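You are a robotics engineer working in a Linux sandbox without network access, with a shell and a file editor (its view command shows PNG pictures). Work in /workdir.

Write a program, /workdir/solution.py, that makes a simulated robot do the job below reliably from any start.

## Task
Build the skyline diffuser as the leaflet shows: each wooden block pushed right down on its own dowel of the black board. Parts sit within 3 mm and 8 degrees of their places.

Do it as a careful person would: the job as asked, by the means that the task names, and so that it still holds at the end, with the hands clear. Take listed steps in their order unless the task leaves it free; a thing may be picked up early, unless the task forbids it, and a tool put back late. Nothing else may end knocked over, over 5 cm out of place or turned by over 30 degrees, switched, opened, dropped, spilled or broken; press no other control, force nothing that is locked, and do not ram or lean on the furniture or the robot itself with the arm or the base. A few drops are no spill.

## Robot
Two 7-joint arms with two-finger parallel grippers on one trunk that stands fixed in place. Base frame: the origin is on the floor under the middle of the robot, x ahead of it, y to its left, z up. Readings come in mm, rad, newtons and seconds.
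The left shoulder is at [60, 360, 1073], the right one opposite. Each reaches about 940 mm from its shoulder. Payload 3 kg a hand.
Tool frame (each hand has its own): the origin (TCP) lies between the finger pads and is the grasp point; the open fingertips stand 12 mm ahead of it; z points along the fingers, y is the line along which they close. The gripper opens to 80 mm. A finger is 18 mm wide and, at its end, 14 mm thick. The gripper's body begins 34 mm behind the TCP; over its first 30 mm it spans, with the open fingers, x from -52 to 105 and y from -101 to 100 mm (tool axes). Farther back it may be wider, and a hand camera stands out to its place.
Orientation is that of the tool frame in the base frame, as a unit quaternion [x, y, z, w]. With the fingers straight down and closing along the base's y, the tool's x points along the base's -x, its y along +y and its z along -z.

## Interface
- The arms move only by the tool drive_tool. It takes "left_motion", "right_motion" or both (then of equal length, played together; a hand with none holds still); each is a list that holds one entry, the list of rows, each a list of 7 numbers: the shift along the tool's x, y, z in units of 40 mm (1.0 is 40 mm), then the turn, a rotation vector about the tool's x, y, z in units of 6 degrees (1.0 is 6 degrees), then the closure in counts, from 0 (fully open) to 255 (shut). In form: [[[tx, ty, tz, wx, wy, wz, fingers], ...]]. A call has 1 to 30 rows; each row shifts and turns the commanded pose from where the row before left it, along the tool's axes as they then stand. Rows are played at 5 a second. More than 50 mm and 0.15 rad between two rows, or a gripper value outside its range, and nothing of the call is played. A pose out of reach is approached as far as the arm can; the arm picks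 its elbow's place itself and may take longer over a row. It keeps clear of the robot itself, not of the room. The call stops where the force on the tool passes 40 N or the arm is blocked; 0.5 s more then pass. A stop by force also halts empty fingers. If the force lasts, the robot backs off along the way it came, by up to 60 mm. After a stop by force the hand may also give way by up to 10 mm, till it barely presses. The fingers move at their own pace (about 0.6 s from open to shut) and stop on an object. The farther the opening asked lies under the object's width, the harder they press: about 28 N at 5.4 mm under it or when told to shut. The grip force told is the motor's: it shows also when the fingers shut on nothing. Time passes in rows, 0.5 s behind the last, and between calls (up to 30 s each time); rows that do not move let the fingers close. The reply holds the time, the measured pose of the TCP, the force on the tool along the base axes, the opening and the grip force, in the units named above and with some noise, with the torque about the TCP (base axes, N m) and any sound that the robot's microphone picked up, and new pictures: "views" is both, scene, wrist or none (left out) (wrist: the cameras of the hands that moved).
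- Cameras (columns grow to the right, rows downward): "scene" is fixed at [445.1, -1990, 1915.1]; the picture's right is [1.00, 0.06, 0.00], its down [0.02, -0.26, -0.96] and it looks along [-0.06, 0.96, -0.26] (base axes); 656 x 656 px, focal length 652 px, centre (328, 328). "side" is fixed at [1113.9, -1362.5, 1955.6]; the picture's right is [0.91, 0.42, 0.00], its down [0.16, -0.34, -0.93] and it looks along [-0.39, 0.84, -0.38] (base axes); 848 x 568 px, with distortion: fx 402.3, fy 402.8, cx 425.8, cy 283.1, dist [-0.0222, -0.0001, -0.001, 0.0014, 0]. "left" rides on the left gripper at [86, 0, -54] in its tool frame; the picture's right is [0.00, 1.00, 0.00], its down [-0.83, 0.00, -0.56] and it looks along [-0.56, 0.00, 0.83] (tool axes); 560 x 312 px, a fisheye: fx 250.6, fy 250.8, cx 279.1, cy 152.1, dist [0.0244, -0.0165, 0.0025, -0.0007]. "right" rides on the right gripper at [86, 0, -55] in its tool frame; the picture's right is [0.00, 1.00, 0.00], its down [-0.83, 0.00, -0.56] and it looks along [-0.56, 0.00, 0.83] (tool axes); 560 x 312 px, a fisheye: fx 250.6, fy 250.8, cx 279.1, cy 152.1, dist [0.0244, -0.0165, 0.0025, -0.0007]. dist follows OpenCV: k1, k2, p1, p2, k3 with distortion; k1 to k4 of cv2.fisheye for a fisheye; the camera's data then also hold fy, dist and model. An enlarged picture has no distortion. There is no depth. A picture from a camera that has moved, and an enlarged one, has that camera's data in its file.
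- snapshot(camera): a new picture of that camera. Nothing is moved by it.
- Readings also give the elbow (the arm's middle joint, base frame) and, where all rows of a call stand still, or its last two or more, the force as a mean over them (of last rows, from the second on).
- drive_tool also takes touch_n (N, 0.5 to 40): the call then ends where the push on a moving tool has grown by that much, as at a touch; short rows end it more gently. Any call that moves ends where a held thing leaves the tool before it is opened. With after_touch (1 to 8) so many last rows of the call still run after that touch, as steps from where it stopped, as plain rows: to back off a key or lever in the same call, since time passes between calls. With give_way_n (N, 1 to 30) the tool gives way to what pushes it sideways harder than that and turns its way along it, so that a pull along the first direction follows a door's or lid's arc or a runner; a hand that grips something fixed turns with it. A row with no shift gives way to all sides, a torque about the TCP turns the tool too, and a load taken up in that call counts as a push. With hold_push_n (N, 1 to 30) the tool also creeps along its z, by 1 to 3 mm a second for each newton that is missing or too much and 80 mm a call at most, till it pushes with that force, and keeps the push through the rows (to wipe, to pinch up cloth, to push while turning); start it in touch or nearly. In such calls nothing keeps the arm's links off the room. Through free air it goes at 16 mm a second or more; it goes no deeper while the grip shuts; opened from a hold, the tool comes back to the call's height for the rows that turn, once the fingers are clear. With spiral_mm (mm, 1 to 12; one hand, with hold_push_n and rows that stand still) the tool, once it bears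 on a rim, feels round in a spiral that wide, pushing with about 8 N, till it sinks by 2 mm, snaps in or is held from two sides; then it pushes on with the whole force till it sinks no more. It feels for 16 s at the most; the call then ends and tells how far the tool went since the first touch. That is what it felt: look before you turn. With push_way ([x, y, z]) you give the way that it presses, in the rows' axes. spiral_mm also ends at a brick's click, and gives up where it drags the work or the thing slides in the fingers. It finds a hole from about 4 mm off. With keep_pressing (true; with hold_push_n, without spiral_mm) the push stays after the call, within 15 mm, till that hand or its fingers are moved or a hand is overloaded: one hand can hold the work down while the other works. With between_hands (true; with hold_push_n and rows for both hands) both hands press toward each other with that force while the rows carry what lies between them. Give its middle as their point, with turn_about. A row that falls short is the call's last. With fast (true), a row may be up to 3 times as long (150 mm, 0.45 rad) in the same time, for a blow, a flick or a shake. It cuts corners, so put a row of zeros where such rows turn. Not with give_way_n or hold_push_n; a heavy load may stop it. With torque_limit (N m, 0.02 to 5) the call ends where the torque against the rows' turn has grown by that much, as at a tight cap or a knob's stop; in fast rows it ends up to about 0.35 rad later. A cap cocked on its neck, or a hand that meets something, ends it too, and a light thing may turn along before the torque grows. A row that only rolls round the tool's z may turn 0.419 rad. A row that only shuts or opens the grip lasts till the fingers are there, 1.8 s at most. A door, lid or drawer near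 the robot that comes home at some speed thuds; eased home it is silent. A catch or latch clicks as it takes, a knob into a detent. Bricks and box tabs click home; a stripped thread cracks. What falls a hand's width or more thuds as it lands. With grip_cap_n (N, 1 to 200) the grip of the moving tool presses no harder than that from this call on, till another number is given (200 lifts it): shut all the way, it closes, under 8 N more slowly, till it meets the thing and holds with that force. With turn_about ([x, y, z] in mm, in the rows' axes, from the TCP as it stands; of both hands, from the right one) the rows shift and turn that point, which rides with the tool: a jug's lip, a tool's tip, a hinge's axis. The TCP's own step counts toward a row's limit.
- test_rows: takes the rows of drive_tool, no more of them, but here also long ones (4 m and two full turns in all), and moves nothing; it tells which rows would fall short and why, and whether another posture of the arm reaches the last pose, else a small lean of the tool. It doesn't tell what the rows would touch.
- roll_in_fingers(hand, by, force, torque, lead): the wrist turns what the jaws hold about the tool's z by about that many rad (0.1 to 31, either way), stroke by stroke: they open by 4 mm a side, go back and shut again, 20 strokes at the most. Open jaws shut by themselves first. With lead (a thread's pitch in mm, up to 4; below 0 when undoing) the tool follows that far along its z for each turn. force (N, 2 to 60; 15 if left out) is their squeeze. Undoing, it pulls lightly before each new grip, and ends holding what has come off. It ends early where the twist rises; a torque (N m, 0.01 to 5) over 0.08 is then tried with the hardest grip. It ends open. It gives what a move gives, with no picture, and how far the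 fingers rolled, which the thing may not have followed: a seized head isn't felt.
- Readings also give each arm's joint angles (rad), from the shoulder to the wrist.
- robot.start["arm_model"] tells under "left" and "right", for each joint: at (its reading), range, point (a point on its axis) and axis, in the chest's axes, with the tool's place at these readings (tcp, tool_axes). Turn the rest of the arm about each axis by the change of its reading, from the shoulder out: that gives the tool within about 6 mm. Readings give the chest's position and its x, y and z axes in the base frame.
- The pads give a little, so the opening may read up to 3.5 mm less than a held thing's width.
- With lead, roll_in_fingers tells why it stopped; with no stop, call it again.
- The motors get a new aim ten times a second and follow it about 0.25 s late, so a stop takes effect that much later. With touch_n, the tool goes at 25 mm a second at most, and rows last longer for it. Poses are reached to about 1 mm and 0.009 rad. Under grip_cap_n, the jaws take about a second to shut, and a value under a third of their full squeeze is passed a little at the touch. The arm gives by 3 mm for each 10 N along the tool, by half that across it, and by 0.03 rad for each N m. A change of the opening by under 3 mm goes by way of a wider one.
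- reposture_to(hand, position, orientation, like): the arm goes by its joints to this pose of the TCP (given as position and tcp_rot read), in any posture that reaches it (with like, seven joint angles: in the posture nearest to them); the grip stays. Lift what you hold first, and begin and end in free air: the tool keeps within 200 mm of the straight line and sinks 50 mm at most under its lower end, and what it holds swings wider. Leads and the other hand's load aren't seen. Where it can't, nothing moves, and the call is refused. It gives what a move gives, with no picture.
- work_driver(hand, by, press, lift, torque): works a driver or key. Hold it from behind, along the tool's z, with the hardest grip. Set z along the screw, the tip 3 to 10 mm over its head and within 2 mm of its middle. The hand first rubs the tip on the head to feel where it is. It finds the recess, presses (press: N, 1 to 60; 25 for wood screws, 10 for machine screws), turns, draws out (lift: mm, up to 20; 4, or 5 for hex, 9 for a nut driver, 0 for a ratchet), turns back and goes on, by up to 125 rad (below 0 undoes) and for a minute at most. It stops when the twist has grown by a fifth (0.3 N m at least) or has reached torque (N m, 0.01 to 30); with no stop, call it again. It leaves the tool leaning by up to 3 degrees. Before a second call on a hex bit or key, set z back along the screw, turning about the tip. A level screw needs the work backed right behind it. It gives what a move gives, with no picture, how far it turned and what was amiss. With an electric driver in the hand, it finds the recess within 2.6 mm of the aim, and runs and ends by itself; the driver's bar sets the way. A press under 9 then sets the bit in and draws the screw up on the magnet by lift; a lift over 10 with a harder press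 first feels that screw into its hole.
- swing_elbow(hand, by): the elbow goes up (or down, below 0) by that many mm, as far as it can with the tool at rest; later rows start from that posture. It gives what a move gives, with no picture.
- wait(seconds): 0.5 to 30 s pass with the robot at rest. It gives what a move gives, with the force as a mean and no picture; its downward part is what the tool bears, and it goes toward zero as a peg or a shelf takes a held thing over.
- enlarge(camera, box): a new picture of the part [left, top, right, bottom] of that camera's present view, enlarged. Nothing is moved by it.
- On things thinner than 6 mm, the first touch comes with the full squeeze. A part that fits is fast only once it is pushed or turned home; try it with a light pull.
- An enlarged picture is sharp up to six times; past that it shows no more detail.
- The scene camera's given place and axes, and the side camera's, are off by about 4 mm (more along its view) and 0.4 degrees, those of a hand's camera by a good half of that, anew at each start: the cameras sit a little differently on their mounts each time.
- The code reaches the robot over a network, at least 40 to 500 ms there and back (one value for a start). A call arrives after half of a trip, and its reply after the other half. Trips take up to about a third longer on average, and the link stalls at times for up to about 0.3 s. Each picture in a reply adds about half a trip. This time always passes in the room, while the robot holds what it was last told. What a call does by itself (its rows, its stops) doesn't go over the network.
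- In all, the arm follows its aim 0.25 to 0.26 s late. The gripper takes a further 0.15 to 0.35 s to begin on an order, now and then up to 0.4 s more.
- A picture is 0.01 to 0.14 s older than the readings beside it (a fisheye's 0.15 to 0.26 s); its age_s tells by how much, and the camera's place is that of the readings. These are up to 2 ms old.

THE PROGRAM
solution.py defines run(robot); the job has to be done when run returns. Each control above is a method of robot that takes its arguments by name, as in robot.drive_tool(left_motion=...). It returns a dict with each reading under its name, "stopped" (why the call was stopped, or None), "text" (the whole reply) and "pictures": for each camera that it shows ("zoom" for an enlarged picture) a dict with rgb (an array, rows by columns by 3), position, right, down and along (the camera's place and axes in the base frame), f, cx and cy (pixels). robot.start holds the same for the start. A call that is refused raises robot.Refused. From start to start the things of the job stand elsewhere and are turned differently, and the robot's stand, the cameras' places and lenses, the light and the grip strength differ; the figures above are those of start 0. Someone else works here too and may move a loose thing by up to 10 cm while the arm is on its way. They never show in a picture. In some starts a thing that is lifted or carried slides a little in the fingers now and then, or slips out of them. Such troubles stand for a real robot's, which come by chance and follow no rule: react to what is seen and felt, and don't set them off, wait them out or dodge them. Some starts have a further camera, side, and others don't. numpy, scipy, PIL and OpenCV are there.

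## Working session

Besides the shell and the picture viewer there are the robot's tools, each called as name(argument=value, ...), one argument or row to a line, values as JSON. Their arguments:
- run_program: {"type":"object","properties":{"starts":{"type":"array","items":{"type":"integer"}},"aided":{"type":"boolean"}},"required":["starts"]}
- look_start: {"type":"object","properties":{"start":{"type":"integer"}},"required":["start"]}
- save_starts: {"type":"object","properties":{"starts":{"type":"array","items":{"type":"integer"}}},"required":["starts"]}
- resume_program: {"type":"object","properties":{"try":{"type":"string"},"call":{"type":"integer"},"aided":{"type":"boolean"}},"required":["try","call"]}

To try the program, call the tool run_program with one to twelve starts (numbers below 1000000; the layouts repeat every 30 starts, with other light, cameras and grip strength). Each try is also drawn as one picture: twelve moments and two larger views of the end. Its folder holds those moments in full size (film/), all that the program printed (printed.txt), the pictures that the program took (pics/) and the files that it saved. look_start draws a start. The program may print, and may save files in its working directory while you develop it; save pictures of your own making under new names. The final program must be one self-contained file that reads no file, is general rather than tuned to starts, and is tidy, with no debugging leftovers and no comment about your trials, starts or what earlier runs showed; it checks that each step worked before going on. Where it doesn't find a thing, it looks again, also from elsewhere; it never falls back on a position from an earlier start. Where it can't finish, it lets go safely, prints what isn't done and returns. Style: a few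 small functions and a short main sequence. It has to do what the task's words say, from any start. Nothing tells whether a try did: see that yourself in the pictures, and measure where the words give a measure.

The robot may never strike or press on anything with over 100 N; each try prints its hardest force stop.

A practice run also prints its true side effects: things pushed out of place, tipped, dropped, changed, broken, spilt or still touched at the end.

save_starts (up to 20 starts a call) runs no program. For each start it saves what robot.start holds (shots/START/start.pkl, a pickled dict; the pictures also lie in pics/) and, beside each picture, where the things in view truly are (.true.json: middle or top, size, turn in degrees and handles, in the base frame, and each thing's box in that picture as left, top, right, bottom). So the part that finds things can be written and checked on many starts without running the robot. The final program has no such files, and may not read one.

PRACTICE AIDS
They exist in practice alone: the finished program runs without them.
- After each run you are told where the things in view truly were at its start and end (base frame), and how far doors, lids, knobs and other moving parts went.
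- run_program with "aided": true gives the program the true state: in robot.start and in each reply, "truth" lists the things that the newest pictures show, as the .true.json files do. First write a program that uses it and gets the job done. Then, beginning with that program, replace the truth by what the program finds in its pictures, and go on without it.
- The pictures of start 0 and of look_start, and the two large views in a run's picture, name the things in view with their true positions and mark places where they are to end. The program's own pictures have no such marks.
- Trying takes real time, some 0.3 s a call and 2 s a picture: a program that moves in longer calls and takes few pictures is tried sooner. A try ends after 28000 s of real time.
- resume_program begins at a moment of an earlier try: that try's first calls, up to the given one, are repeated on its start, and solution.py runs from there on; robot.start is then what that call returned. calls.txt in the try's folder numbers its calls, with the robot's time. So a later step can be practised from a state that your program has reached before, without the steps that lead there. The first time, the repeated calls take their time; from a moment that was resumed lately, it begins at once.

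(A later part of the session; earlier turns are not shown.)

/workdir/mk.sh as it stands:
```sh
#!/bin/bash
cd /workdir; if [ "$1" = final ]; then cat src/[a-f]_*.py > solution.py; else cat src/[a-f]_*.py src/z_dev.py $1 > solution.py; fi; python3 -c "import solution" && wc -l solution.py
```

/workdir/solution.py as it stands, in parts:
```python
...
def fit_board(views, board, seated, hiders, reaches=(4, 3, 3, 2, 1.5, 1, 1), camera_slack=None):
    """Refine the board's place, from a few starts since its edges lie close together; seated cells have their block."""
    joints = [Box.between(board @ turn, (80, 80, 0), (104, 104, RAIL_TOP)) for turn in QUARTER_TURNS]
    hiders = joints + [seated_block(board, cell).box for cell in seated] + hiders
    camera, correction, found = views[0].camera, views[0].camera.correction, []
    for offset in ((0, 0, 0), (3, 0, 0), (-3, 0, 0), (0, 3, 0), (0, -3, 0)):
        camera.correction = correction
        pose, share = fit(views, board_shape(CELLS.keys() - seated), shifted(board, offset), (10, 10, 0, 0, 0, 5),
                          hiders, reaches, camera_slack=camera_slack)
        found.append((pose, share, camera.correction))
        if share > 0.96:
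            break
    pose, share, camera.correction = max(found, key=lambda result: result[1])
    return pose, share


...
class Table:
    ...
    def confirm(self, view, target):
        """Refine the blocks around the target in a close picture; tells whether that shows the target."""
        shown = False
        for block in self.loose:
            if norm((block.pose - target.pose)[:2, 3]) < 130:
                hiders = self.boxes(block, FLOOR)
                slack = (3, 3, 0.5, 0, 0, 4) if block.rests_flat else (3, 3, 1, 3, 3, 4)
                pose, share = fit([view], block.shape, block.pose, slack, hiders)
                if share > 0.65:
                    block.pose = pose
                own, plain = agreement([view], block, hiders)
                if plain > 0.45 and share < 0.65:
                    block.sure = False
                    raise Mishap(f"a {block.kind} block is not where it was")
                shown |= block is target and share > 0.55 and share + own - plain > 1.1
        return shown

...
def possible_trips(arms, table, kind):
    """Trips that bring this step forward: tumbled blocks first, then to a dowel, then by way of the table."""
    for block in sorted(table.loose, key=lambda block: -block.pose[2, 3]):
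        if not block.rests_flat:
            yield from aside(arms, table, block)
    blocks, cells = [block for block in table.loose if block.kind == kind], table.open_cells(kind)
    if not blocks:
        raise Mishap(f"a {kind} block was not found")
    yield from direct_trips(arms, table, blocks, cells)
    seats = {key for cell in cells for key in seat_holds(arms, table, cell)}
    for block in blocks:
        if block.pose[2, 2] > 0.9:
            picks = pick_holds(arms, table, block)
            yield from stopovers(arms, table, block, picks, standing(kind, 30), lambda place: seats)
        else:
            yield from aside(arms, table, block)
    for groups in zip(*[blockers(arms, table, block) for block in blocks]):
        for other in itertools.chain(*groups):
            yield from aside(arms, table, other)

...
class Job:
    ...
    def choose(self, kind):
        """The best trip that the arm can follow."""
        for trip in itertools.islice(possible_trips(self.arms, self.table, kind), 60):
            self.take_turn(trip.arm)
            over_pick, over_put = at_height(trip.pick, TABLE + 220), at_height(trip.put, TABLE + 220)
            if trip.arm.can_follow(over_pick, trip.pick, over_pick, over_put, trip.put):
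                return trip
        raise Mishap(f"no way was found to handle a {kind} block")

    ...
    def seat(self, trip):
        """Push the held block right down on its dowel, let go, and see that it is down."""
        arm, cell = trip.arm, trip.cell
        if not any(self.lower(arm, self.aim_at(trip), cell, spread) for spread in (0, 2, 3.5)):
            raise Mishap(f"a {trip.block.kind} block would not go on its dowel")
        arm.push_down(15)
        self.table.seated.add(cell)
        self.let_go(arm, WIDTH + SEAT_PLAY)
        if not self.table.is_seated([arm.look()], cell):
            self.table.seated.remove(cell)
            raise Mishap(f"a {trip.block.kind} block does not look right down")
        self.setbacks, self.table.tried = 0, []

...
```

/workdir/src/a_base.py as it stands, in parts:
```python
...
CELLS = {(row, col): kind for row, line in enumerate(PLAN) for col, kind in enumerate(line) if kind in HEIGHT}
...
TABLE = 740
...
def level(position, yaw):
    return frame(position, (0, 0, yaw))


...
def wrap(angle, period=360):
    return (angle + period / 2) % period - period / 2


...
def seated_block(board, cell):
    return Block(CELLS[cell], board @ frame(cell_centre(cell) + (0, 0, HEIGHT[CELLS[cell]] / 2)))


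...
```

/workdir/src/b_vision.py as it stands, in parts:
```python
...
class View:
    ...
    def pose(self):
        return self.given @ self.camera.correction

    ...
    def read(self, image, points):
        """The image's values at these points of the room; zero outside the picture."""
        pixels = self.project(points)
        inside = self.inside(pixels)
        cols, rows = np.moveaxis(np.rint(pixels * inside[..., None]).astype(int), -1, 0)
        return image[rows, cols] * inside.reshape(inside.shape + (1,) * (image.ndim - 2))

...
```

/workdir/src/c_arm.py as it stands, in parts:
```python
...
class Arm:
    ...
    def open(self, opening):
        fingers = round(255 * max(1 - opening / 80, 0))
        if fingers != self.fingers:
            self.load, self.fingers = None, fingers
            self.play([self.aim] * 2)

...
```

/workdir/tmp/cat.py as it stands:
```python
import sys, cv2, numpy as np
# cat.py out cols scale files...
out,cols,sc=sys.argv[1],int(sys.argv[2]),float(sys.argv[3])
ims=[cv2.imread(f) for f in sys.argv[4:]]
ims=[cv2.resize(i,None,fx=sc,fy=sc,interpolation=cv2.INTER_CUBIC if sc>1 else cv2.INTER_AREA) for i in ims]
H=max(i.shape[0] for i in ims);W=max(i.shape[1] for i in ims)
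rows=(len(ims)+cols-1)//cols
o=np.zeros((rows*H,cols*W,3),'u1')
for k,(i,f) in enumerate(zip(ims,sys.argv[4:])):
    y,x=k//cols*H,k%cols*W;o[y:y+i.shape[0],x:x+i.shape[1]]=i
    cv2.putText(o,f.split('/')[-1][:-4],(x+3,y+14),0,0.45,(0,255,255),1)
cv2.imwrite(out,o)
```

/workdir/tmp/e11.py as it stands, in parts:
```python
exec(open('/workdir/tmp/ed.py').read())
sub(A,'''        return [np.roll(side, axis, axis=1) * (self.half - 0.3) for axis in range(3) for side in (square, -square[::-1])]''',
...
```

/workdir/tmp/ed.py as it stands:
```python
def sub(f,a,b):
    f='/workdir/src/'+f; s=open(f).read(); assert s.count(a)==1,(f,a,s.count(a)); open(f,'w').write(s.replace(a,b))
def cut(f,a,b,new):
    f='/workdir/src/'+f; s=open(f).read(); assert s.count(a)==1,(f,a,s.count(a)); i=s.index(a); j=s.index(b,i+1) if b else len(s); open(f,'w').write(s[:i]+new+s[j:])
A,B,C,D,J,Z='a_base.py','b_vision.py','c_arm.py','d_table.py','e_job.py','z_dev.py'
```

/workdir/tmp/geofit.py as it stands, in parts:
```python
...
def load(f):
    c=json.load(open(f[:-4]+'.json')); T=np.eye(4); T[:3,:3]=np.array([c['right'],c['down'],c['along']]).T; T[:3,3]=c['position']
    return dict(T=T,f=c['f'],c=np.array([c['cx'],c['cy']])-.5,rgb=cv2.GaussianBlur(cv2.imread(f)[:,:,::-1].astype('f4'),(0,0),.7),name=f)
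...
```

run_program(
  starts=[107,108,110,112,114,116],
)

```text
start 107: the program ran to its end; ended at 1229 s after 563 calls; force stops 0; side effects: none; picture: runs/017_start107/film.png
truly, at the start (base frame, mm): dowel board middle [818.0, 3.0, 760.0], turned -83.0 degrees; cream block middle [773.0, 187.0, 760.0], turned -90.0 degrees; cream block middle [773.0, -167.0, 760.0], turned -90.0 degrees; cream block middle [773.0, 331.0, 760.0], turned -90.0 degrees; cream block middle [773.0, -311.0, 760.0], turned -90.0 degrees; orange block middle [773.0, -239.0, 772.0], turned -90.0 degrees; orange block middle [773.0, 259.0, 772.0], turned -90.0 degrees; orange block middle [773.0, -383.0, 772.0], turned -90.0 degrees; brown block middle [773.0, 403.0, 785.0], turned -90.0 degrees; brown block middle [847.0, 187.0, 785.0], turned -90.0 degrees; brown block middle [847.0, -167.0, 785.0], turned -90.0 degrees; brown block middle [847.0, 331.0, 785.0], turned -90.0 degrees; teal block middle [847.0, -311.0, 797.0], turned -90.0 degrees; teal block middle [847.0, -239.0, 797.0], turned -90.0 degrees; teal block middle [847.0, 259.0, 797.0], turned -90.0 degrees; teal block middle [847.0, -383.0, 797.0], turned -90.0 degrees
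truly, at the end (base frame, mm): dowel board middle [663.0, -4.0, 760.0], turned -81.0 degrees; cream block middle [639.0, 13.0, 780.0], turned -81.0 degrees; cream block middle [604.0, -34.0, 780.0], turned -81.0 degrees; cream block middle [674.0, 60.0, 780.0], turned -80.0 degrees; cream block middle [734.0, -56.0, 780.0], turned -81.0 degrees; orange block middle [728.0, -15.0, 792.0], turned 9.0 degrees; orange block middle [681.0, 19.0, 792.0], turned -80.0 degrees; orange block middle [651.0, -69.0, 792.0], turned -81.0 degrees; brown block middle [633.0, 54.0, 805.0], turned -82.0 degrees; brown block middle [686.0, -22.0, 805.0], turned -81.0 degrees; brown block middle [611.0, -75.0, 805.0], turned -83.0 degrees; brown block middle [721.0, 26.0, 805.0], turned -171.0 degrees; teal block middle [645.0, -28.0, 817.0], turned -81.0 degrees; teal block middle [598.0, 7.0, 817.0], turned -80.0 degrees; teal block middle [715.0, 67.0, 817.0], turned -171.0 degrees; teal block middle [693.0, -63.0, 817.0], turned 9.0 degrees
Looking again, since the hand met something at the board's rail.
Looking again, since a block slipped out of the fingers.
All blocks are down on their dowels.

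start 108: the program ran to its end; ended at 715 s after 388 calls; force stops 0; side effects: none; picture: runs/017_start108/film.png
truly, at the start (base frame, mm): dowel board middle [833.0, 5.0, 760.0], turned -99.0 degrees; cream block middle [770.0, 209.0, 760.0], turned -92.0 degrees; cream block middle [773.0, -167.0, 760.0], turned -90.0 degrees; cream block middle [774.0, 353.0, 760.0], turned -92.0 degrees; cream block middle [773.0, -311.0, 760.0], turned -90.0 degrees; orange block middle [773.0, -239.0, 772.0], turned -90.0 degrees; orange block middle [772.0, 281.0, 772.0], turned -92.0 degrees; orange block middle [773.0, -383.0, 772.0], turned -90.0 degrees; brown block middle [776.0, 425.0, 785.0], turned -92.0 degrees; brown block middle [843.0, 206.0, 785.0], turned -92.0 degrees; brown block middle [847.0, -167.0, 785.0], turned -90.0 degrees; brown block middle [848.0, 350.0, 785.0], turned -92.0 degrees; teal block middle [847.0, -311.0, 797.0], turned -90.0 degrees; teal block middle [847.0, -239.0, 797.0], turned -90.0 degrees; teal block middle [846.0, 278.0, 797.0], turned -92.0 degrees; teal block middle [847.0, -383.0, 797.0], turned -90.0 degrees
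truly, at the end (base frame, mm): dowel board middle [667.0, 11.0, 760.0], turned -98.0 degrees; cream block middle [649.0, 35.0, 780.0], turned -100.0 degrees; cream block middle [603.0, 0.0, 780.0], turned -98.0 degrees; cream block middle [697.0, 70.0, 780.0], turned -97.0 degrees; cream block middle [720.0, -59.0, 780.0], turned -98.0 degrees; orange block middle [726.0, -18.0, 792.0], turned -9.0 degrees; orange block middle [691.0, 29.0, 792.0], turned -99.0 degrees; orange block middle [638.0, -48.0, 792.0], turned -98.0 degrees; brown block middle [655.0, 76.0, 805.0], turned -99.0 degrees; brown block middle [732.0, 23.0, 805.0], turned -98.0 degrees; brown block middle [685.0, -12.0, 805.0], turned -99.0 degrees; brown block middle [597.0, -42.0, 805.0], turned 171.0 degrees; teal block middle [644.0, -7.0, 817.0], turned -99.0 degrees; teal block middle [608.0, 40.0, 817.0], turned -98.0 degrees; teal block middle [738.0, 64.0, 817.0], turned 173.0 degrees; teal block middle [679.0, -53.0, 817.0], turned -8.0 degrees
All blocks are down on their dowels.

start 110: the program ran to its end; ended at 816 s after 452 calls; force stops 0; side effects: none; picture: runs/017_start110/film.png
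truly, at the start (base frame, mm): dowel board middle [816.0, 15.0, 760.0], turned -94.0 degrees; cream block middle [773.0, 187.0, 760.0], turned -90.0 degrees; cream block middle [775.0, -168.0, 760.0], turned -88.0 degrees; cream block middle [773.0, 331.0, 760.0], turned -90.0 degrees; cream block middle [780.0, -312.0, 760.0], turned -88.0 degrees; orange block middle [778.0, -240.0, 772.0], turned -88.0 degrees; orange block middle [773.0, 259.0, 772.0], turned -90.0 degrees; orange block middle [782.0, -384.0, 772.0], turned -88.0 degrees; brown block middle [773.0, 403.0, 785.0], turned -90.0 degrees; brown block middle [847.0, 187.0, 785.0], turned -90.0 degrees; brown block middle [849.0, -166.0, 785.0], turned -88.0 degrees; brown block middle [846.0, 347.0, 785.0], turned -8.0 degrees; teal block middle [854.0, -310.0, 797.0], turned -88.0 degrees; teal block middle [851.0, -238.0, 797.0], turned -88.0 degrees; teal block middle [847.0, 259.0, 797.0], turned -90.0 degrees; teal block middle [856.0, -382.0, 797.0], turned -88.0 degrees
truly, at the end (base frame, mm): dowel board middle [665.0, 17.0, 760.0], turned -94.0 degrees; cream block middle [646.0, 39.0, 780.0], turned -94.0 degrees; cream block middle [602.0, 0.0, 780.0], turned -94.0 degrees; cream block middle [690.0, 78.0, 780.0], turned -94.0 degrees; cream block middle [723.0, -49.0, 780.0], turned -92.0 degrees; orange block middle [726.0, -8.0, 792.0], turned -4.0 degrees; orange block middle [687.0, 36.0, 792.0], turned -95.0 degrees; orange block middle [641.0, -44.0, 792.0], turned -94.0 degrees; brown block middle [649.0, 81.0, 805.0], turned -94.0 degrees; brown block middle [685.0, -5.0, 805.0], turned -94.0 degrees; brown block middle [599.0, -41.0, 805.0], turned -94.0 degrees; brown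 block middle [729.0, 34.0, 805.0], turned -94.0 degrees; teal block middle [643.0, -2.0, 817.0], turned -94.0 degrees; teal block middle [605.0, 42.0, 817.0], turned -93.0 degrees; teal block middle [732.0, 75.0, 817.0], turned 176.0 degrees; teal block middle [682.0, -46.0, 817.0], turned -3.0 degrees
Looking again, since the brown block is not between the fingers.
All blocks are down on their dowels.

start 112: the program ran to its end; ended at 917 s after 452 calls; force stops 0; side effects: none; picture: runs/017_start112/film.png
truly, at the start (base frame, mm): dowel board middle [794.0, 1.0, 760.0], turned -90.0 degrees; cream block middle [773.0, 187.0, 760.0], turned -90.0 degrees; cream block middle [775.0, -177.0, 760.0], turned -89.0 degrees; cream block middle [773.0, 331.0, 760.0], turned -90.0 degrees; cream block middle [778.0, -321.0, 760.0], turned -89.0 degrees; orange block middle [777.0, -249.0, 772.0], turned -89.0 degrees; orange block middle [773.0, 259.0, 772.0], turned -90.0 degrees; orange block middle [779.0, -393.0, 772.0], turned -89.0 degrees; brown block middle [773.0, 403.0, 785.0], turned -90.0 degrees; brown block middle [847.0, 187.0, 785.0], turned -90.0 degrees; brown block middle [849.0, -176.0, 785.0], turned -89.0 degrees; brown block middle [847.0, 331.0, 785.0], turned -90.0 degrees; teal block middle [852.0, -320.0, 797.0], turned -89.0 degrees; teal block middle [851.0, -248.0, 797.0], turned -89.0 degrees; teal block middle [847.0, 259.0, 797.0], turned -90.0 degrees; teal block middle [853.0, -392.0, 797.0], turned -89.0 degrees
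truly, at the end (base frame, mm): dowel board middle [666.0, -3.0, 760.0], turned -91.0 degrees; cream block middle [645.0, 18.0, 780.0], turned -91.0 degrees; cream block middle [603.0, -23.0, 780.0], turned -90.0 degrees; cream block middle [687.0, 59.0, 780.0], turned -91.0 degrees; cream block middle [727.0, -66.0, 780.0], turned -91.0 degrees; orange block middle [728.0, -25.0, 792.0], turned -1.0 degrees; orange block middle [687.0, 17.0, 792.0], turned -91.0 degrees; orange block middle [644.0, -65.0, 792.0], turned -90.0 degrees; brown block middle [646.0, 59.0, 805.0], turned -91.0 degrees; brown block middle [686.0, -24.0, 805.0], turned -91.0 degrees; brown block middle [603.0, -65.0, 805.0], turned -91.0 degrees; brown block middle [729.0, 17.0, 805.0], turned 180.0 degrees; teal block middle [645.0, -24.0, 817.0], turned -90.0 degrees; teal block middle [604.0, 18.0, 817.0], turned -91.0 degrees; teal block middle [729.0, 58.0, 817.0], turned 179.0 degrees; teal block middle [686.0, -66.0, 817.0], turned 0.0 degrees
Looking again, since a orange block is not where it was.
Looking again, since the hand met something beside the block.
All blocks are down on their dowels.

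start 114: the program ran to its end; ended at 852 s after 419 calls; force stops 0; side effects: none; picture: runs/017_start114/film.png
truly, at the start (base frame, mm): dowel board middle [808.0, 0.0, 760.0], turned -94.0 degrees; cream block middle [758.0, 184.0, 760.0], turned -93.0 degrees; cream block middle [773.0, -167.0, 760.0], turned -90.0 degrees; cream block middle [765.0, 327.0, 760.0], turned -93.0 degrees; cream block middle [773.0, -311.0, 760.0], turned -90.0 degrees; orange block middle [773.0, -239.0, 772.0], turned -90.0 degrees; orange block middle [762.0, 255.0, 772.0], turned -93.0 degrees; orange block middle [773.0, -383.0, 772.0], turned -90.0 degrees; brown block middle [769.0, 399.0, 785.0], turned -93.0 degrees; brown block middle [832.0, 180.0, 785.0], turned -93.0 degrees; brown block middle [847.0, -167.0, 785.0], turned -90.0 degrees; brown block middle [833.0, 332.0, 785.0], turned -86.0 degrees; teal block middle [847.0, -311.0, 797.0], turned -90.0 degrees; teal block middle [847.0, -239.0, 797.0], turned -90.0 degrees; teal block middle [836.0, 252.0, 797.0], turned -93.0 degrees; teal block middle [847.0, -383.0, 797.0], turned -90.0 degrees
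truly, at the end (base frame, mm): dowel board middle [662.0, 1.0, 760.0], turned -94.0 degrees; cream block middle [643.0, 23.0, 780.0], turned -93.0 degrees; cream block middle [599.0, -16.0, 780.0], turned -93.0 degrees; cream block middle [687.0, 62.0, 780.0], turned -95.0 degrees; cream block middle [721.0, -65.0, 780.0], turned -94.0 degrees; orange block middle [723.0, -24.0, 792.0], turned -4.0 degrees; orange block middle [684.0, 21.0, 792.0], turned -94.0 degrees; orange block middle [638.0, -60.0, 792.0], turned -94.0 degrees; brown block middle [646.0, 65.0, 805.0], turned -94.0 degrees; brown block middle [596.0, -57.0, 805.0], turned -5.0 degrees; brown block middle [682.0, -21.0, 805.0], turned -94.0 degrees; brown block middle [726.0, 18.0, 805.0], turned 176.0 degrees; teal block middle [640.0, -19.0, 817.0], turned -93.0 degrees; teal block middle [601.0, 26.0, 817.0], turned -94.0 degrees; teal block middle [728.0, 59.0, 817.0], turned 175.0 degrees; teal block middle [679.0, -63.0, 817.0], turned -4.0 degrees
Looking again, since a block slipped out of the fingers.
All blocks are down on their dowels.

start 116: the program ran to its end; ended at 796 s after 375 calls; force stops 0; side effects: none; picture: runs/017_start116/film.png
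truly, at the start (base frame, mm): dowel board middle [823.0, 12.0, 760.0], turned -84.0 degrees; cream block middle [773.0, 187.0, 760.0], turned -90.0 degrees; cream block middle [773.0, -167.0, 760.0], turned -90.0 degrees; cream block middle [773.0, 331.0, 760.0], turned -90.0 degrees; cream block middle [773.0, -311.0, 760.0], turned -90.0 degrees; orange block middle [773.0, -239.0, 772.0], turned -90.0 degrees; orange block middle [773.0, 259.0, 772.0], turned -90.0 degrees; orange block middle [773.0, -383.0, 772.0], turned -90.0 degrees; brown block middle [648.0, 285.0, 780.0], turned 144.0 degrees; brown block middle [847.0, 187.0, 785.0], turned -90.0 degrees; brown block middle [847.0, -167.0, 785.0], turned -90.0 degrees; brown block middle [847.0, 331.0, 785.0], turned -90.0 degrees; teal block middle [847.0, -311.0, 797.0], turned -90.0 degrees; teal block middle [847.0, -239.0, 797.0], turned -90.0 degrees; teal block middle [847.0, 259.0, 797.0], turned -90.0 degrees; teal block middle [847.0, -383.0, 797.0], turned -90.0 degrees
truly, at the end (base frame, mm): dowel board middle [666.0, 13.0, 760.0], turned -84.0 degrees; cream block middle [643.0, 31.0, 780.0], turned -83.0 degrees; cream block middle [606.0, -14.0, 780.0], turned -84.0 degrees; cream block middle [680.0, 77.0, 780.0], turned -82.0 degrees; cream block middle [734.0, -43.0, 780.0], turned -84.0 degrees; orange block middle [730.0, -2.0, 792.0], turned 5.0 degrees; orange block middle [684.0, 35.0, 792.0], turned -83.0 degrees; orange block middle [651.0, -51.0, 792.0], turned -84.0 degrees; brown block middle [726.0, 39.0, 805.0], turned -173.0 degrees; brown block middle [689.0, -6.0, 805.0], turned -84.0 degrees; brown block middle [610.0, -55.0, 805.0], turned -85.0 degrees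; brown block middle [639.0, 73.0, 805.0], turned -173.0 degrees; teal block middle [647.0, -10.0, 817.0], turned -84.0 degrees; teal block middle [602.0, 27.0, 817.0], turned -82.0 degrees; teal block middle [722.0, 81.0, 817.0], turned -174.0 degrees; teal block middle [693.0, -47.0, 817.0], turned 6.0 degrees
All blocks are down on their dowels.
```

```bash
cd /workdir; ls runs/017_start107 runs/017_start107/film; grep -l "truly" -r runs/017_start107 --include=*.txt --include=*.json | head -3
cat > tmp/judge2.py <<'E'
exec(open('/workdir/tmp/dev.py').read())
KINDS=['cream']*4+['orange']*3+['brown']*4+['teal']*4
for line in sys.stdin:
    name,rest=line.split(':'); th=[list(map(float,t.split())) for t in rest.split(';')]; assert len(th)==16
    B=level((*th[0][:2],TABLE),th[0][3]+90); cells=set(); ds=[]; ws=[]
    for k,t in zip(KINDS,th[1:]):
        d,cell=min((norm(seated_block(B,c).pose[:3,3]-t[:3]),c) for c in CELLS if CELLS[c]==k); cells.add(cell); ds.append(d); ws.append(abs(wrap(t[3]-th[0][3],90)))
    print(name,'cells',len(cells),'worst %.1f mm, %.0f deg'%(max(ds),max(ws)))
E
python3 tmp/judge2.py <<'E'
107: 663 -4 760 -81;639 13 780 -81;604 -34 780 -81;674 60 780 -80;734 -56 780 -81;728 -15 792 9;681 19 792 -80;651 -69 792 -81;633 54 805 -82;686 -22 805 -81;611 -75 805 -83;721 26 805 -171;645 -28 817 -81;598 7 817 -80;715 67 817 -171;693 -63 817 9
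108: 667 11 760 -98;649 35 780 -100;603 0 780 -98;697 70 780 -97;720 -59 780 -98;726 -18 792 -9;691 29 792 -99;638 -48 792 -98;655 76 805 -99;732 23 805 -98;685 -12 805 -99;597 -42 805 171;644 -7 817 -99;608 40 817 -98;738 64 817 173;679 -53 817 -8
110: 665 17 760 -94;646 39 780 -94;602 0 780 -94;690 78 780 -94;723 -49 780 -92;726 -8 792 -4;687 36 792 -95;641 -44 792 -94;649 81 805 -94;685 -5 805 -94;599 -41 805 -94;729 34 805 -94;643 -2 817 -94;605 42 817 -93;732 75 817 176;682 -46 817 -3
112: 666 -3 760 -91;645 18 780 -91;603 -23 780 -90;687 59 780 -91;727 -66 780 -91;728 -25 792 -1;687 17 792 -91;644 -65 792 -90;646 59 805 -91;686 -24 805 -91;603 -65 805 -91;729 17 805 180;645 -24 817 -90;604 18 817 -91;729 58 817 179;686 -66 817 0
114: 662 1 760 -94;643 23 780 -93;599 -16 780 -93;687 62 780 -95;721 -65 780 -94;723 -24 792 -4;684 21 792 -94;638 -60 792 -94;646 65 805 -94;596 -57 805 -5;682 -21 805 -94;726 18 805 176;640 -19 817 -93;601 26 817 -94;728 59 817 175;679 -63 817 -4
116: 666 13 760 -84;643 31 780 -83;606 -14 780 -84;680 77 780 -82;734 -43 780 -84;730 -2 792 5;684 35 792 -83;651 -51 792 -84;726 39 805 -173;689 -6 805 -84;610 -55 805 -85;639 73 805 -173;647 -10 817 -84;602 27 817 -82;722 81 817 -174;693 -47 817 6
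E
```

```text
runs/017_start107:
calls.txt
film
film.png
pics
printed.txt
solution.py

runs/017_start107/film:
00_0s.png
01_48s.png
02_95s.png
03_120s.png
04_180s.png
05_274s.png
06_386s.png
07_551s.png
08_770s.png
09_902s.png
10_1058s.png
11_1229s.png
107 cells 15 worst 1.4 mm, 2 deg
108 cells 15 worst 1.0 mm, 2 deg
110 cells 15 worst 1.2 mm, 2 deg
112 cells 15 worst 1.0 mm, 1 deg
114 cells 15 worst 1.3 mm, 1 deg
116 cells 15 worst 1.2 mm, 2 deg
```

View /workdir/runs/017_start112/film.png

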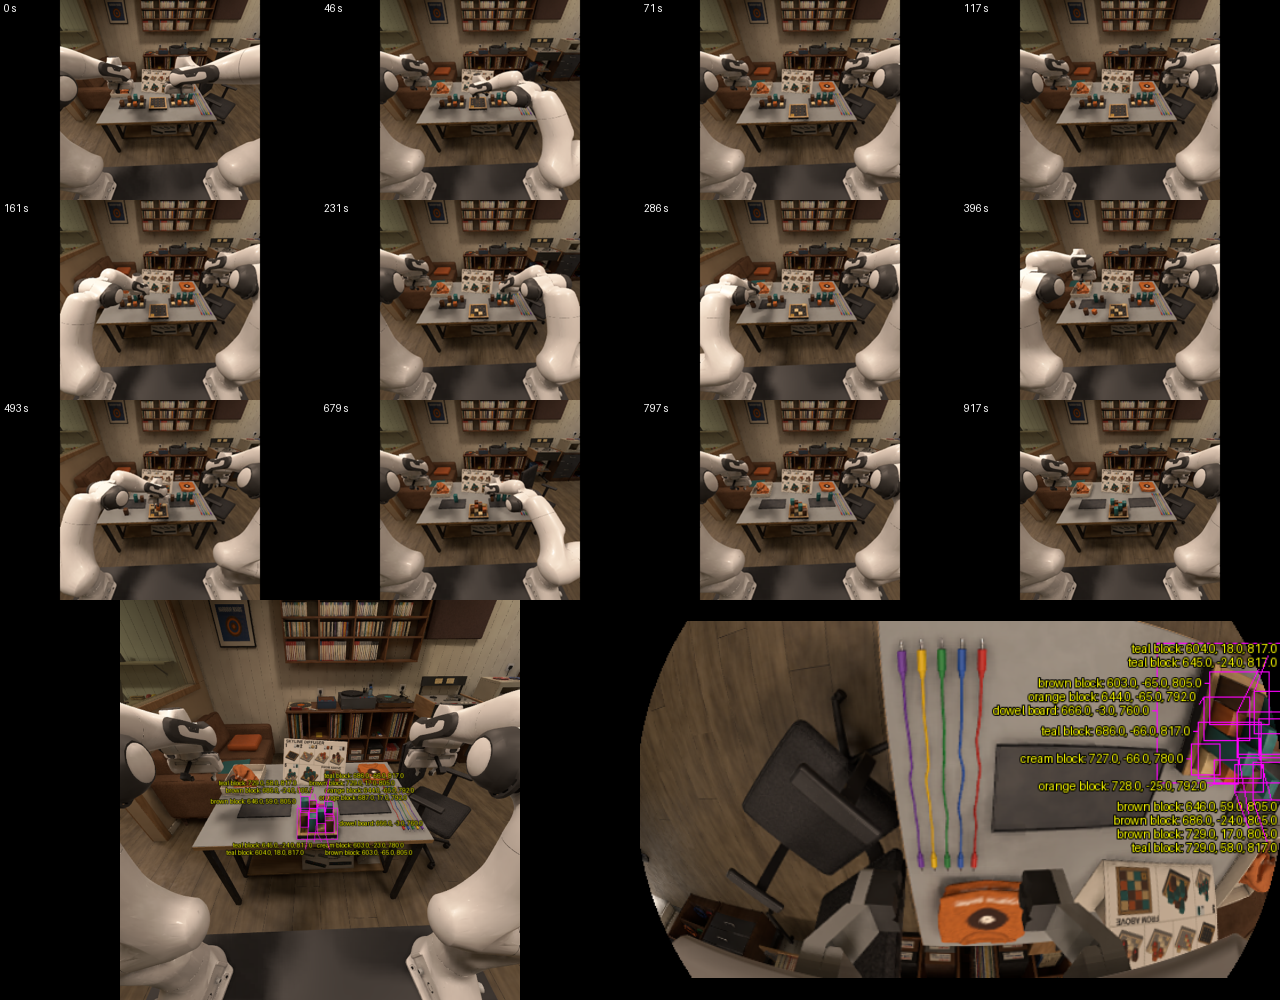

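```bash
cd /workdir; head -c 900 runs/017_start107/calls.txt; echo; echo ...; sed -n 18,30p runs/017_start107/calls.txt | cut -c1-220; ls runs/017_start107/pics | grep png | sort -n | head -24 | tr '\n' ' '; echo; ls runs/017_start112/pics | grep png | sort -n | sed -n '30,90p' | tr '\n' ' '
```

```text
1 0.9 s drive_tool
2 1.9 s drive_tool
3 4.9 s drive_tool
4 7.5 s drive_tool
5 7.8 s enlarge
6 10.2 s drive_tool
7 10.4 s enlarge
8 12.8 s drive_tool
9 13.1 s enlarge
10 14.9 s drive_tool
11 18.4 s drive_tool
12 18.7 s enlarge
13 21.1 s drive_tool
14 21.4 s enlarge
15 23.9 s drive_tool
16 24.2 s enlarge
17 40.1 s drive_tool
18 41.9 s drive_tool
19 47.9 s drive_tool
20 52.4 s drive_tool
21 53.7 s drive_tool
22 56.1 s drive_tool
23 57.1 s drive_tool
24 58.7 s drive_tool
25 62.1 s drive_tool
26 62.4 s enlarge
27 64.7 s drive_tool
28 65.0 s enlarge
29 67.4 s drive_tool
30 67.7 s enlarge
31 69.5 s drive_tool
32 73.0 s drive_tool
33 73.3 s enlarge
34 75.7 s drive_tool
35 76.9 s drive_tool
36 77.2 s enlarge
37 79.7 s drive_tool
38 80.9 s drive_tool
39 81.2 s enlarge
40 94.8 s drive_tool
41 100.8 s drive_tool
42 105.3 s drive_tool
43 107.8 s drive_tool
44 109.0 s drive_tool
45 112.0 s drive_tool

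...
18 41.9 s drive_tool
19 47.9 s drive_tool
20 52.4 s drive_tool
21 53.7 s drive_tool
22 56.1 s drive_tool
23 57.1 s drive_tool
24 58.7 s drive_tool
25 62.1 s drive_tool
26 62.4 s enlarge
27 64.7 s drive_tool
28 65.0 s enlarge
29 67.4 s drive_tool
30 67.7 s enlarge
000_left.png 000_right.png 000_scene.png 000_side.png 006_zoom.png 008_zoom.png 011_zoom.png 015_zoom.png 017_zoom.png 020_zoom.png 034_zoom.png 037_zoom.png 039_zoom.png 043_zoom.png 046_zoom.png 050_zoom.png 069_zoom.png 071_zoom.png 074_zoom.png 076_zoom.png 081_zoom.png 084_zoom.png 086_zoom.png 088_zoom.png 
111_zoom.png 114_zoom.png 123_zoom.png 128_zoom.png 131_zoom.png 135_zoom.png 144_zoom.png 150_zoom.png 153_zoom.png 156_zoom.png 165_zoom.png 168_zoom.png 172_zoom.png 181_zoom.png 184_zoom.png 187_zoom.png 196_zoom.png 199_zoom.png 203_zoom.png 211_zoom.png 216_zoom.png 219_zoom.png 224_zoom.png 227_zoom.png 229_zoom.png 233_zoom.png 235_zoom.png 237_zoom.png 241_zoom.png 243_zoom.png 245_zoom.png 251_zoom.png 254_zoom.png 257_zoom.png 266_zoom.png 271_zoom.png 274_zoom.png 278_zoom.png 286_zoom.png 292_zoom.png 295_zoom.png 298_zoom.png 309_zoom.png 314_zoom.png 317_zoom.png 320_zoom.png 329_zoom.png 334_zoom.png 337_zoom.png 341_zoom.png 349_zoom.png 353_zoom.png 356_zoom.png 359_zoom.png 368_zoom.png 373_zoom.png 376_zoom.png 380_zoom.png 388_zoom.png 394_zoom.png 398_zoom.png 
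```

```bash
cd /workdir; a=runs/017_start107/pics; b=runs/017_start112/pics; python3 tmp/cat.py tmp/a.png 4 0.62 $a/006_zoom.png $a/034_zoom.png $b/203_zoom.png $b/211_zoom.png $b/216_zoom.png $b/219_zoom.png $b/251_zoom.png $b/254_zoom.png $b/257_zoom.png $b/266_zoom.png $b/271_zoom.png $b/274_zoom.png; ls $b | grep png | sort -n | sed -n '91,125p' | tr '\n' ' '
```

```text
401_zoom.png 409_zoom.png 415_zoom.png 419_zoom.png 422_zoom.png 430_zoom.png 434_zoom.png 443_zoom.png 445_zoom.png 447_zoom.png 451_zoom.png 453_zoom.png 455_zoom.png 457_zoom.png 459_zoom.png 461_zoom.png 467_zoom.png 470_zoom.png 473_zoom.png 481_zoom.png 485_zoom.png 488_zoom.png 492_zoom.png 502_zoom.png 
```

View /workdir/tmp/a.png

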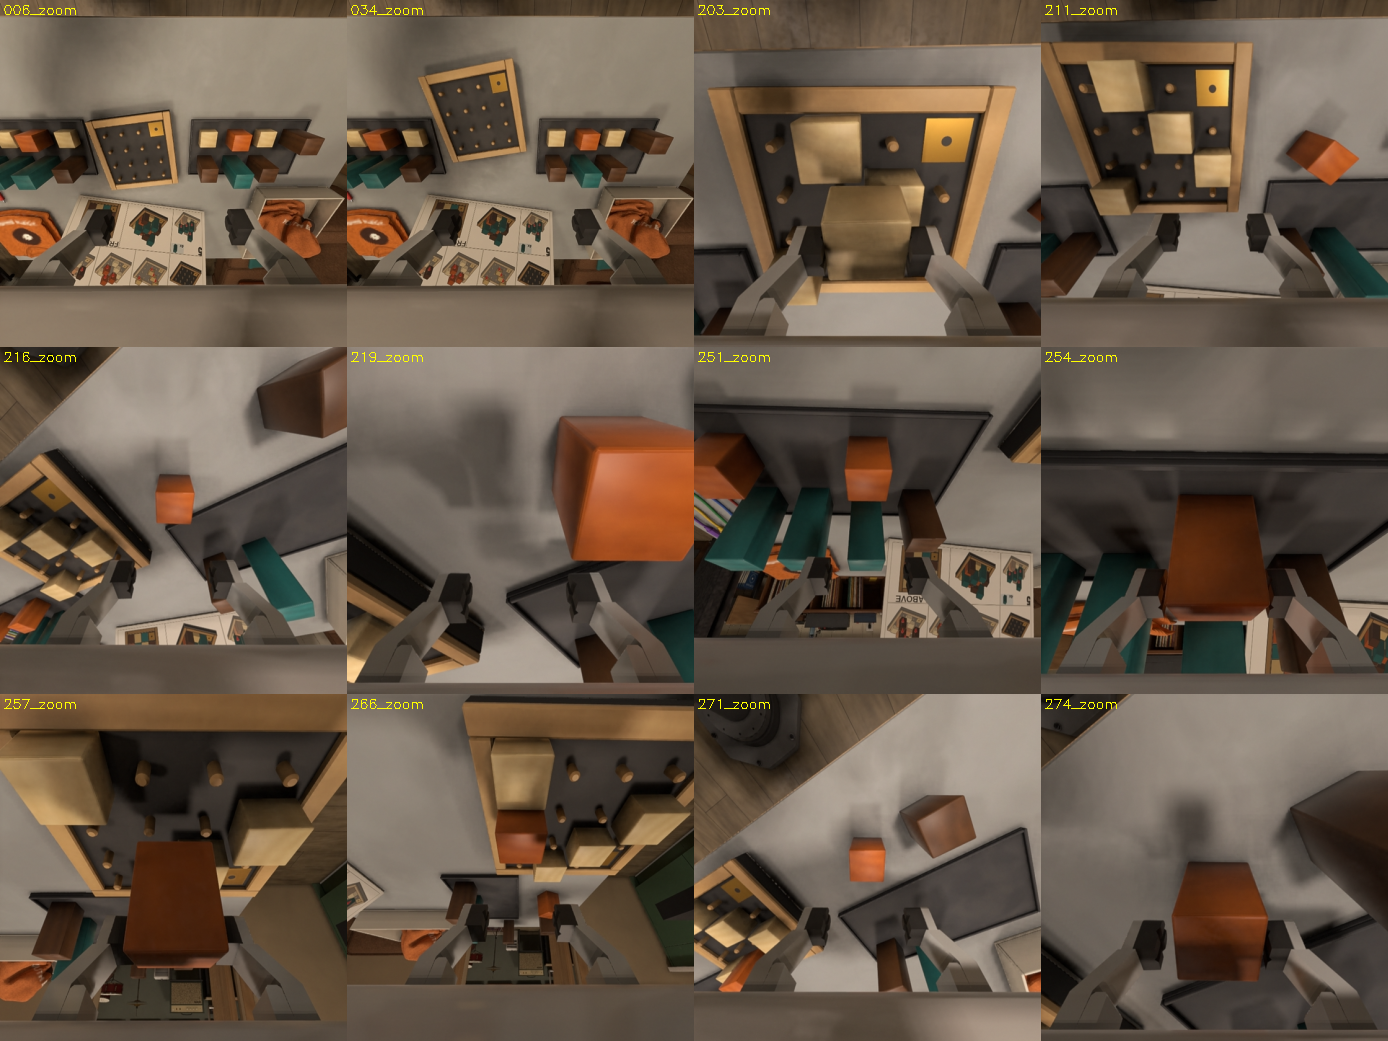

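```bash
cd /workdir; b=runs/017_start112/pics; python3 tmp/cat.py tmp/a.png 3 0.8 $b/430_zoom.png $b/434_zoom.png $b/457_zoom.png $b/461_zoom.png $b/467_zoom.png $b/470_zoom.png; python3 - <<'E'
import json,numpy as np
for n in (430,434,467,470):
    c=json.load(open(f'/workdir/runs/017_start112/pics/{n}_zoom.json')); print(n,np.round(c['position']),np.round(c['along'],2),np.round(c['right'],2))
E
awk '$1>=380 && $1<=400' runs/017_start112/calls.txt | tr '\n' ';'
```

```text
430 [549. -25. 937.] [ 0.7   0.01 -0.72] [0.   1.   0.02]
434 [ 758. -248.  935.] [ 0.7   0.01 -0.71] [-0.    1.    0.01]
467 [ 757. -250.  939.] [ 0.7   0.02 -0.71] [-0.03  1.   -0.  ]
470 [ 757. -249.  877.] [ 0.7   0.02 -0.71] [-0.03  1.   -0.  ]
380 778.5 s drive_tool;381 779.7 s drive_tool;382 779.9 s enlarge;383 780.7 s test_rows;384 782.5 s drive_tool;385 786.1 s drive_tool;386 786.4 s enlarge;387 787.7 s drive_tool;388 790.8 s drive_tool;389 791.8 s drive_tool;390 793.8 s drive_tool;391 797.2 s drive_tool;392 798.7 s drive_tool;393 802.1 s drive_tool;394 802.3 s enlarge;395 804.6 s drive_tool;396 804.9 s enlarge;397 807.3 s drive_tool;398 807.5 s enlarge;399 809.3 s drive_tool;400 810.8 s drive_tool;
```

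View /workdir/tmp/a.png

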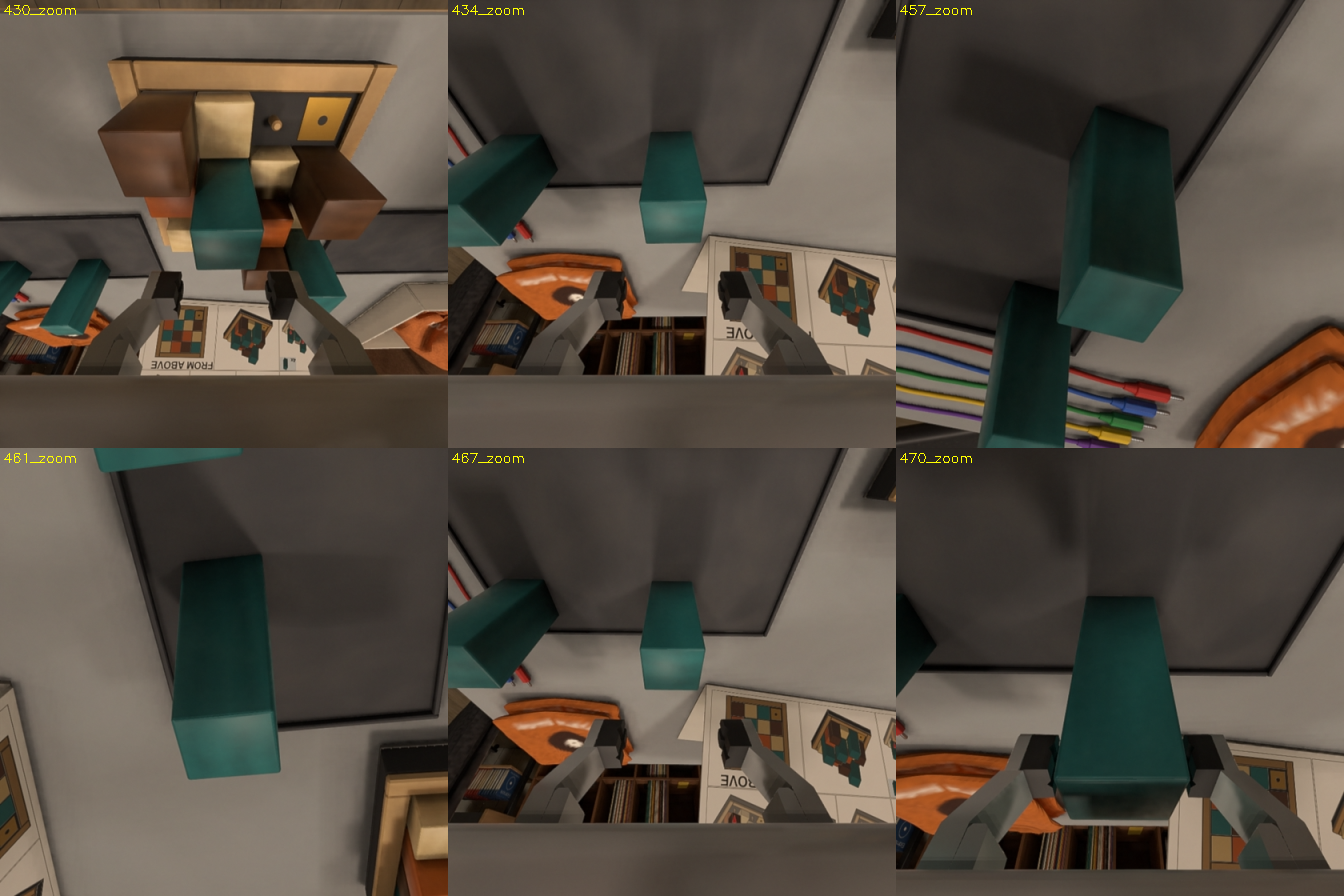

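```bash
cd /workdir; cat > tmp/e12.py <<'E'
exec(open('/workdir/tmp/ed.py').read())
sub(D,'f"a {block.kind} block is not where it was"','f"one {block.kind} block is not where it was"')
sub(D,'f"a {kind} block was not found"','f"the next {kind} block was not found"')
sub(J,'to handle a {kind} block"','to handle the next {kind} block"')
sub(J,'f"a {trip.block.kind} block would not','f"the {trip.block.kind} block would not')
sub(J,'f"a {trip.block.kind} block does not','f"the {trip.block.kind} block does not')
sub(B,'''"""Refine the board's place, from a few starts since its edges lie close together; seated cells have their block."""''',
'''"""Refine the board's place, from a few offsets since its edges lie close together."""''')
E
python3 tmp/e12.py; ./mk.sh final; diff tmp/final_v1.py solution.py | grep -c '^>'; awk 'length > 120' solution.py | wc -l; cp solution.py tmp/final_v2.py; md5sum solution.py
```

```text
1368 solution.py
6
0
4be22e66046dff3c8cbc385e3e3c8f4b  solution.py
```

```bash
cd /workdir; md5sum solution.py tmp/final_v2.py; wc -l solution.py; python3 -c "import ast;ast.parse(open('solution.py').read());print('ok')"; cat tmp/judge2.py
```

```text
4be22e66046dff3c8cbc385e3e3c8f4b  solution.py
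4be22e66046dff3c8cbc385e3e3c8f4b  tmp/final_v2.py
1368 solution.py
ok
exec(open('/workdir/tmp/dev.py').read())
KINDS=['cream']*4+['orange']*3+['brown']*4+['teal']*4
for line in sys.stdin:
    name,rest=line.split(':'); th=[list(map(float,t.split())) for t in rest.split(';')]; assert len(th)==16
    B=level((*th[0][:2],TABLE),th[0][3]+90); cells=set(); ds=[]; ws=[]
    for k,t in zip(KINDS,th[1:]):
        d,cell=min((norm(seated_block(B,c).pose[:3,3]-t[:3]),c) for c in CELLS if CELLS[c]==k); cells.add(cell); ds.append(d); ws.append(abs(wrap(t[3]-th[0][3],90)))
    print(name,'cells',len(cells),'worst %.1f mm, %.0f deg'%(max(ds),max(ws)))
```

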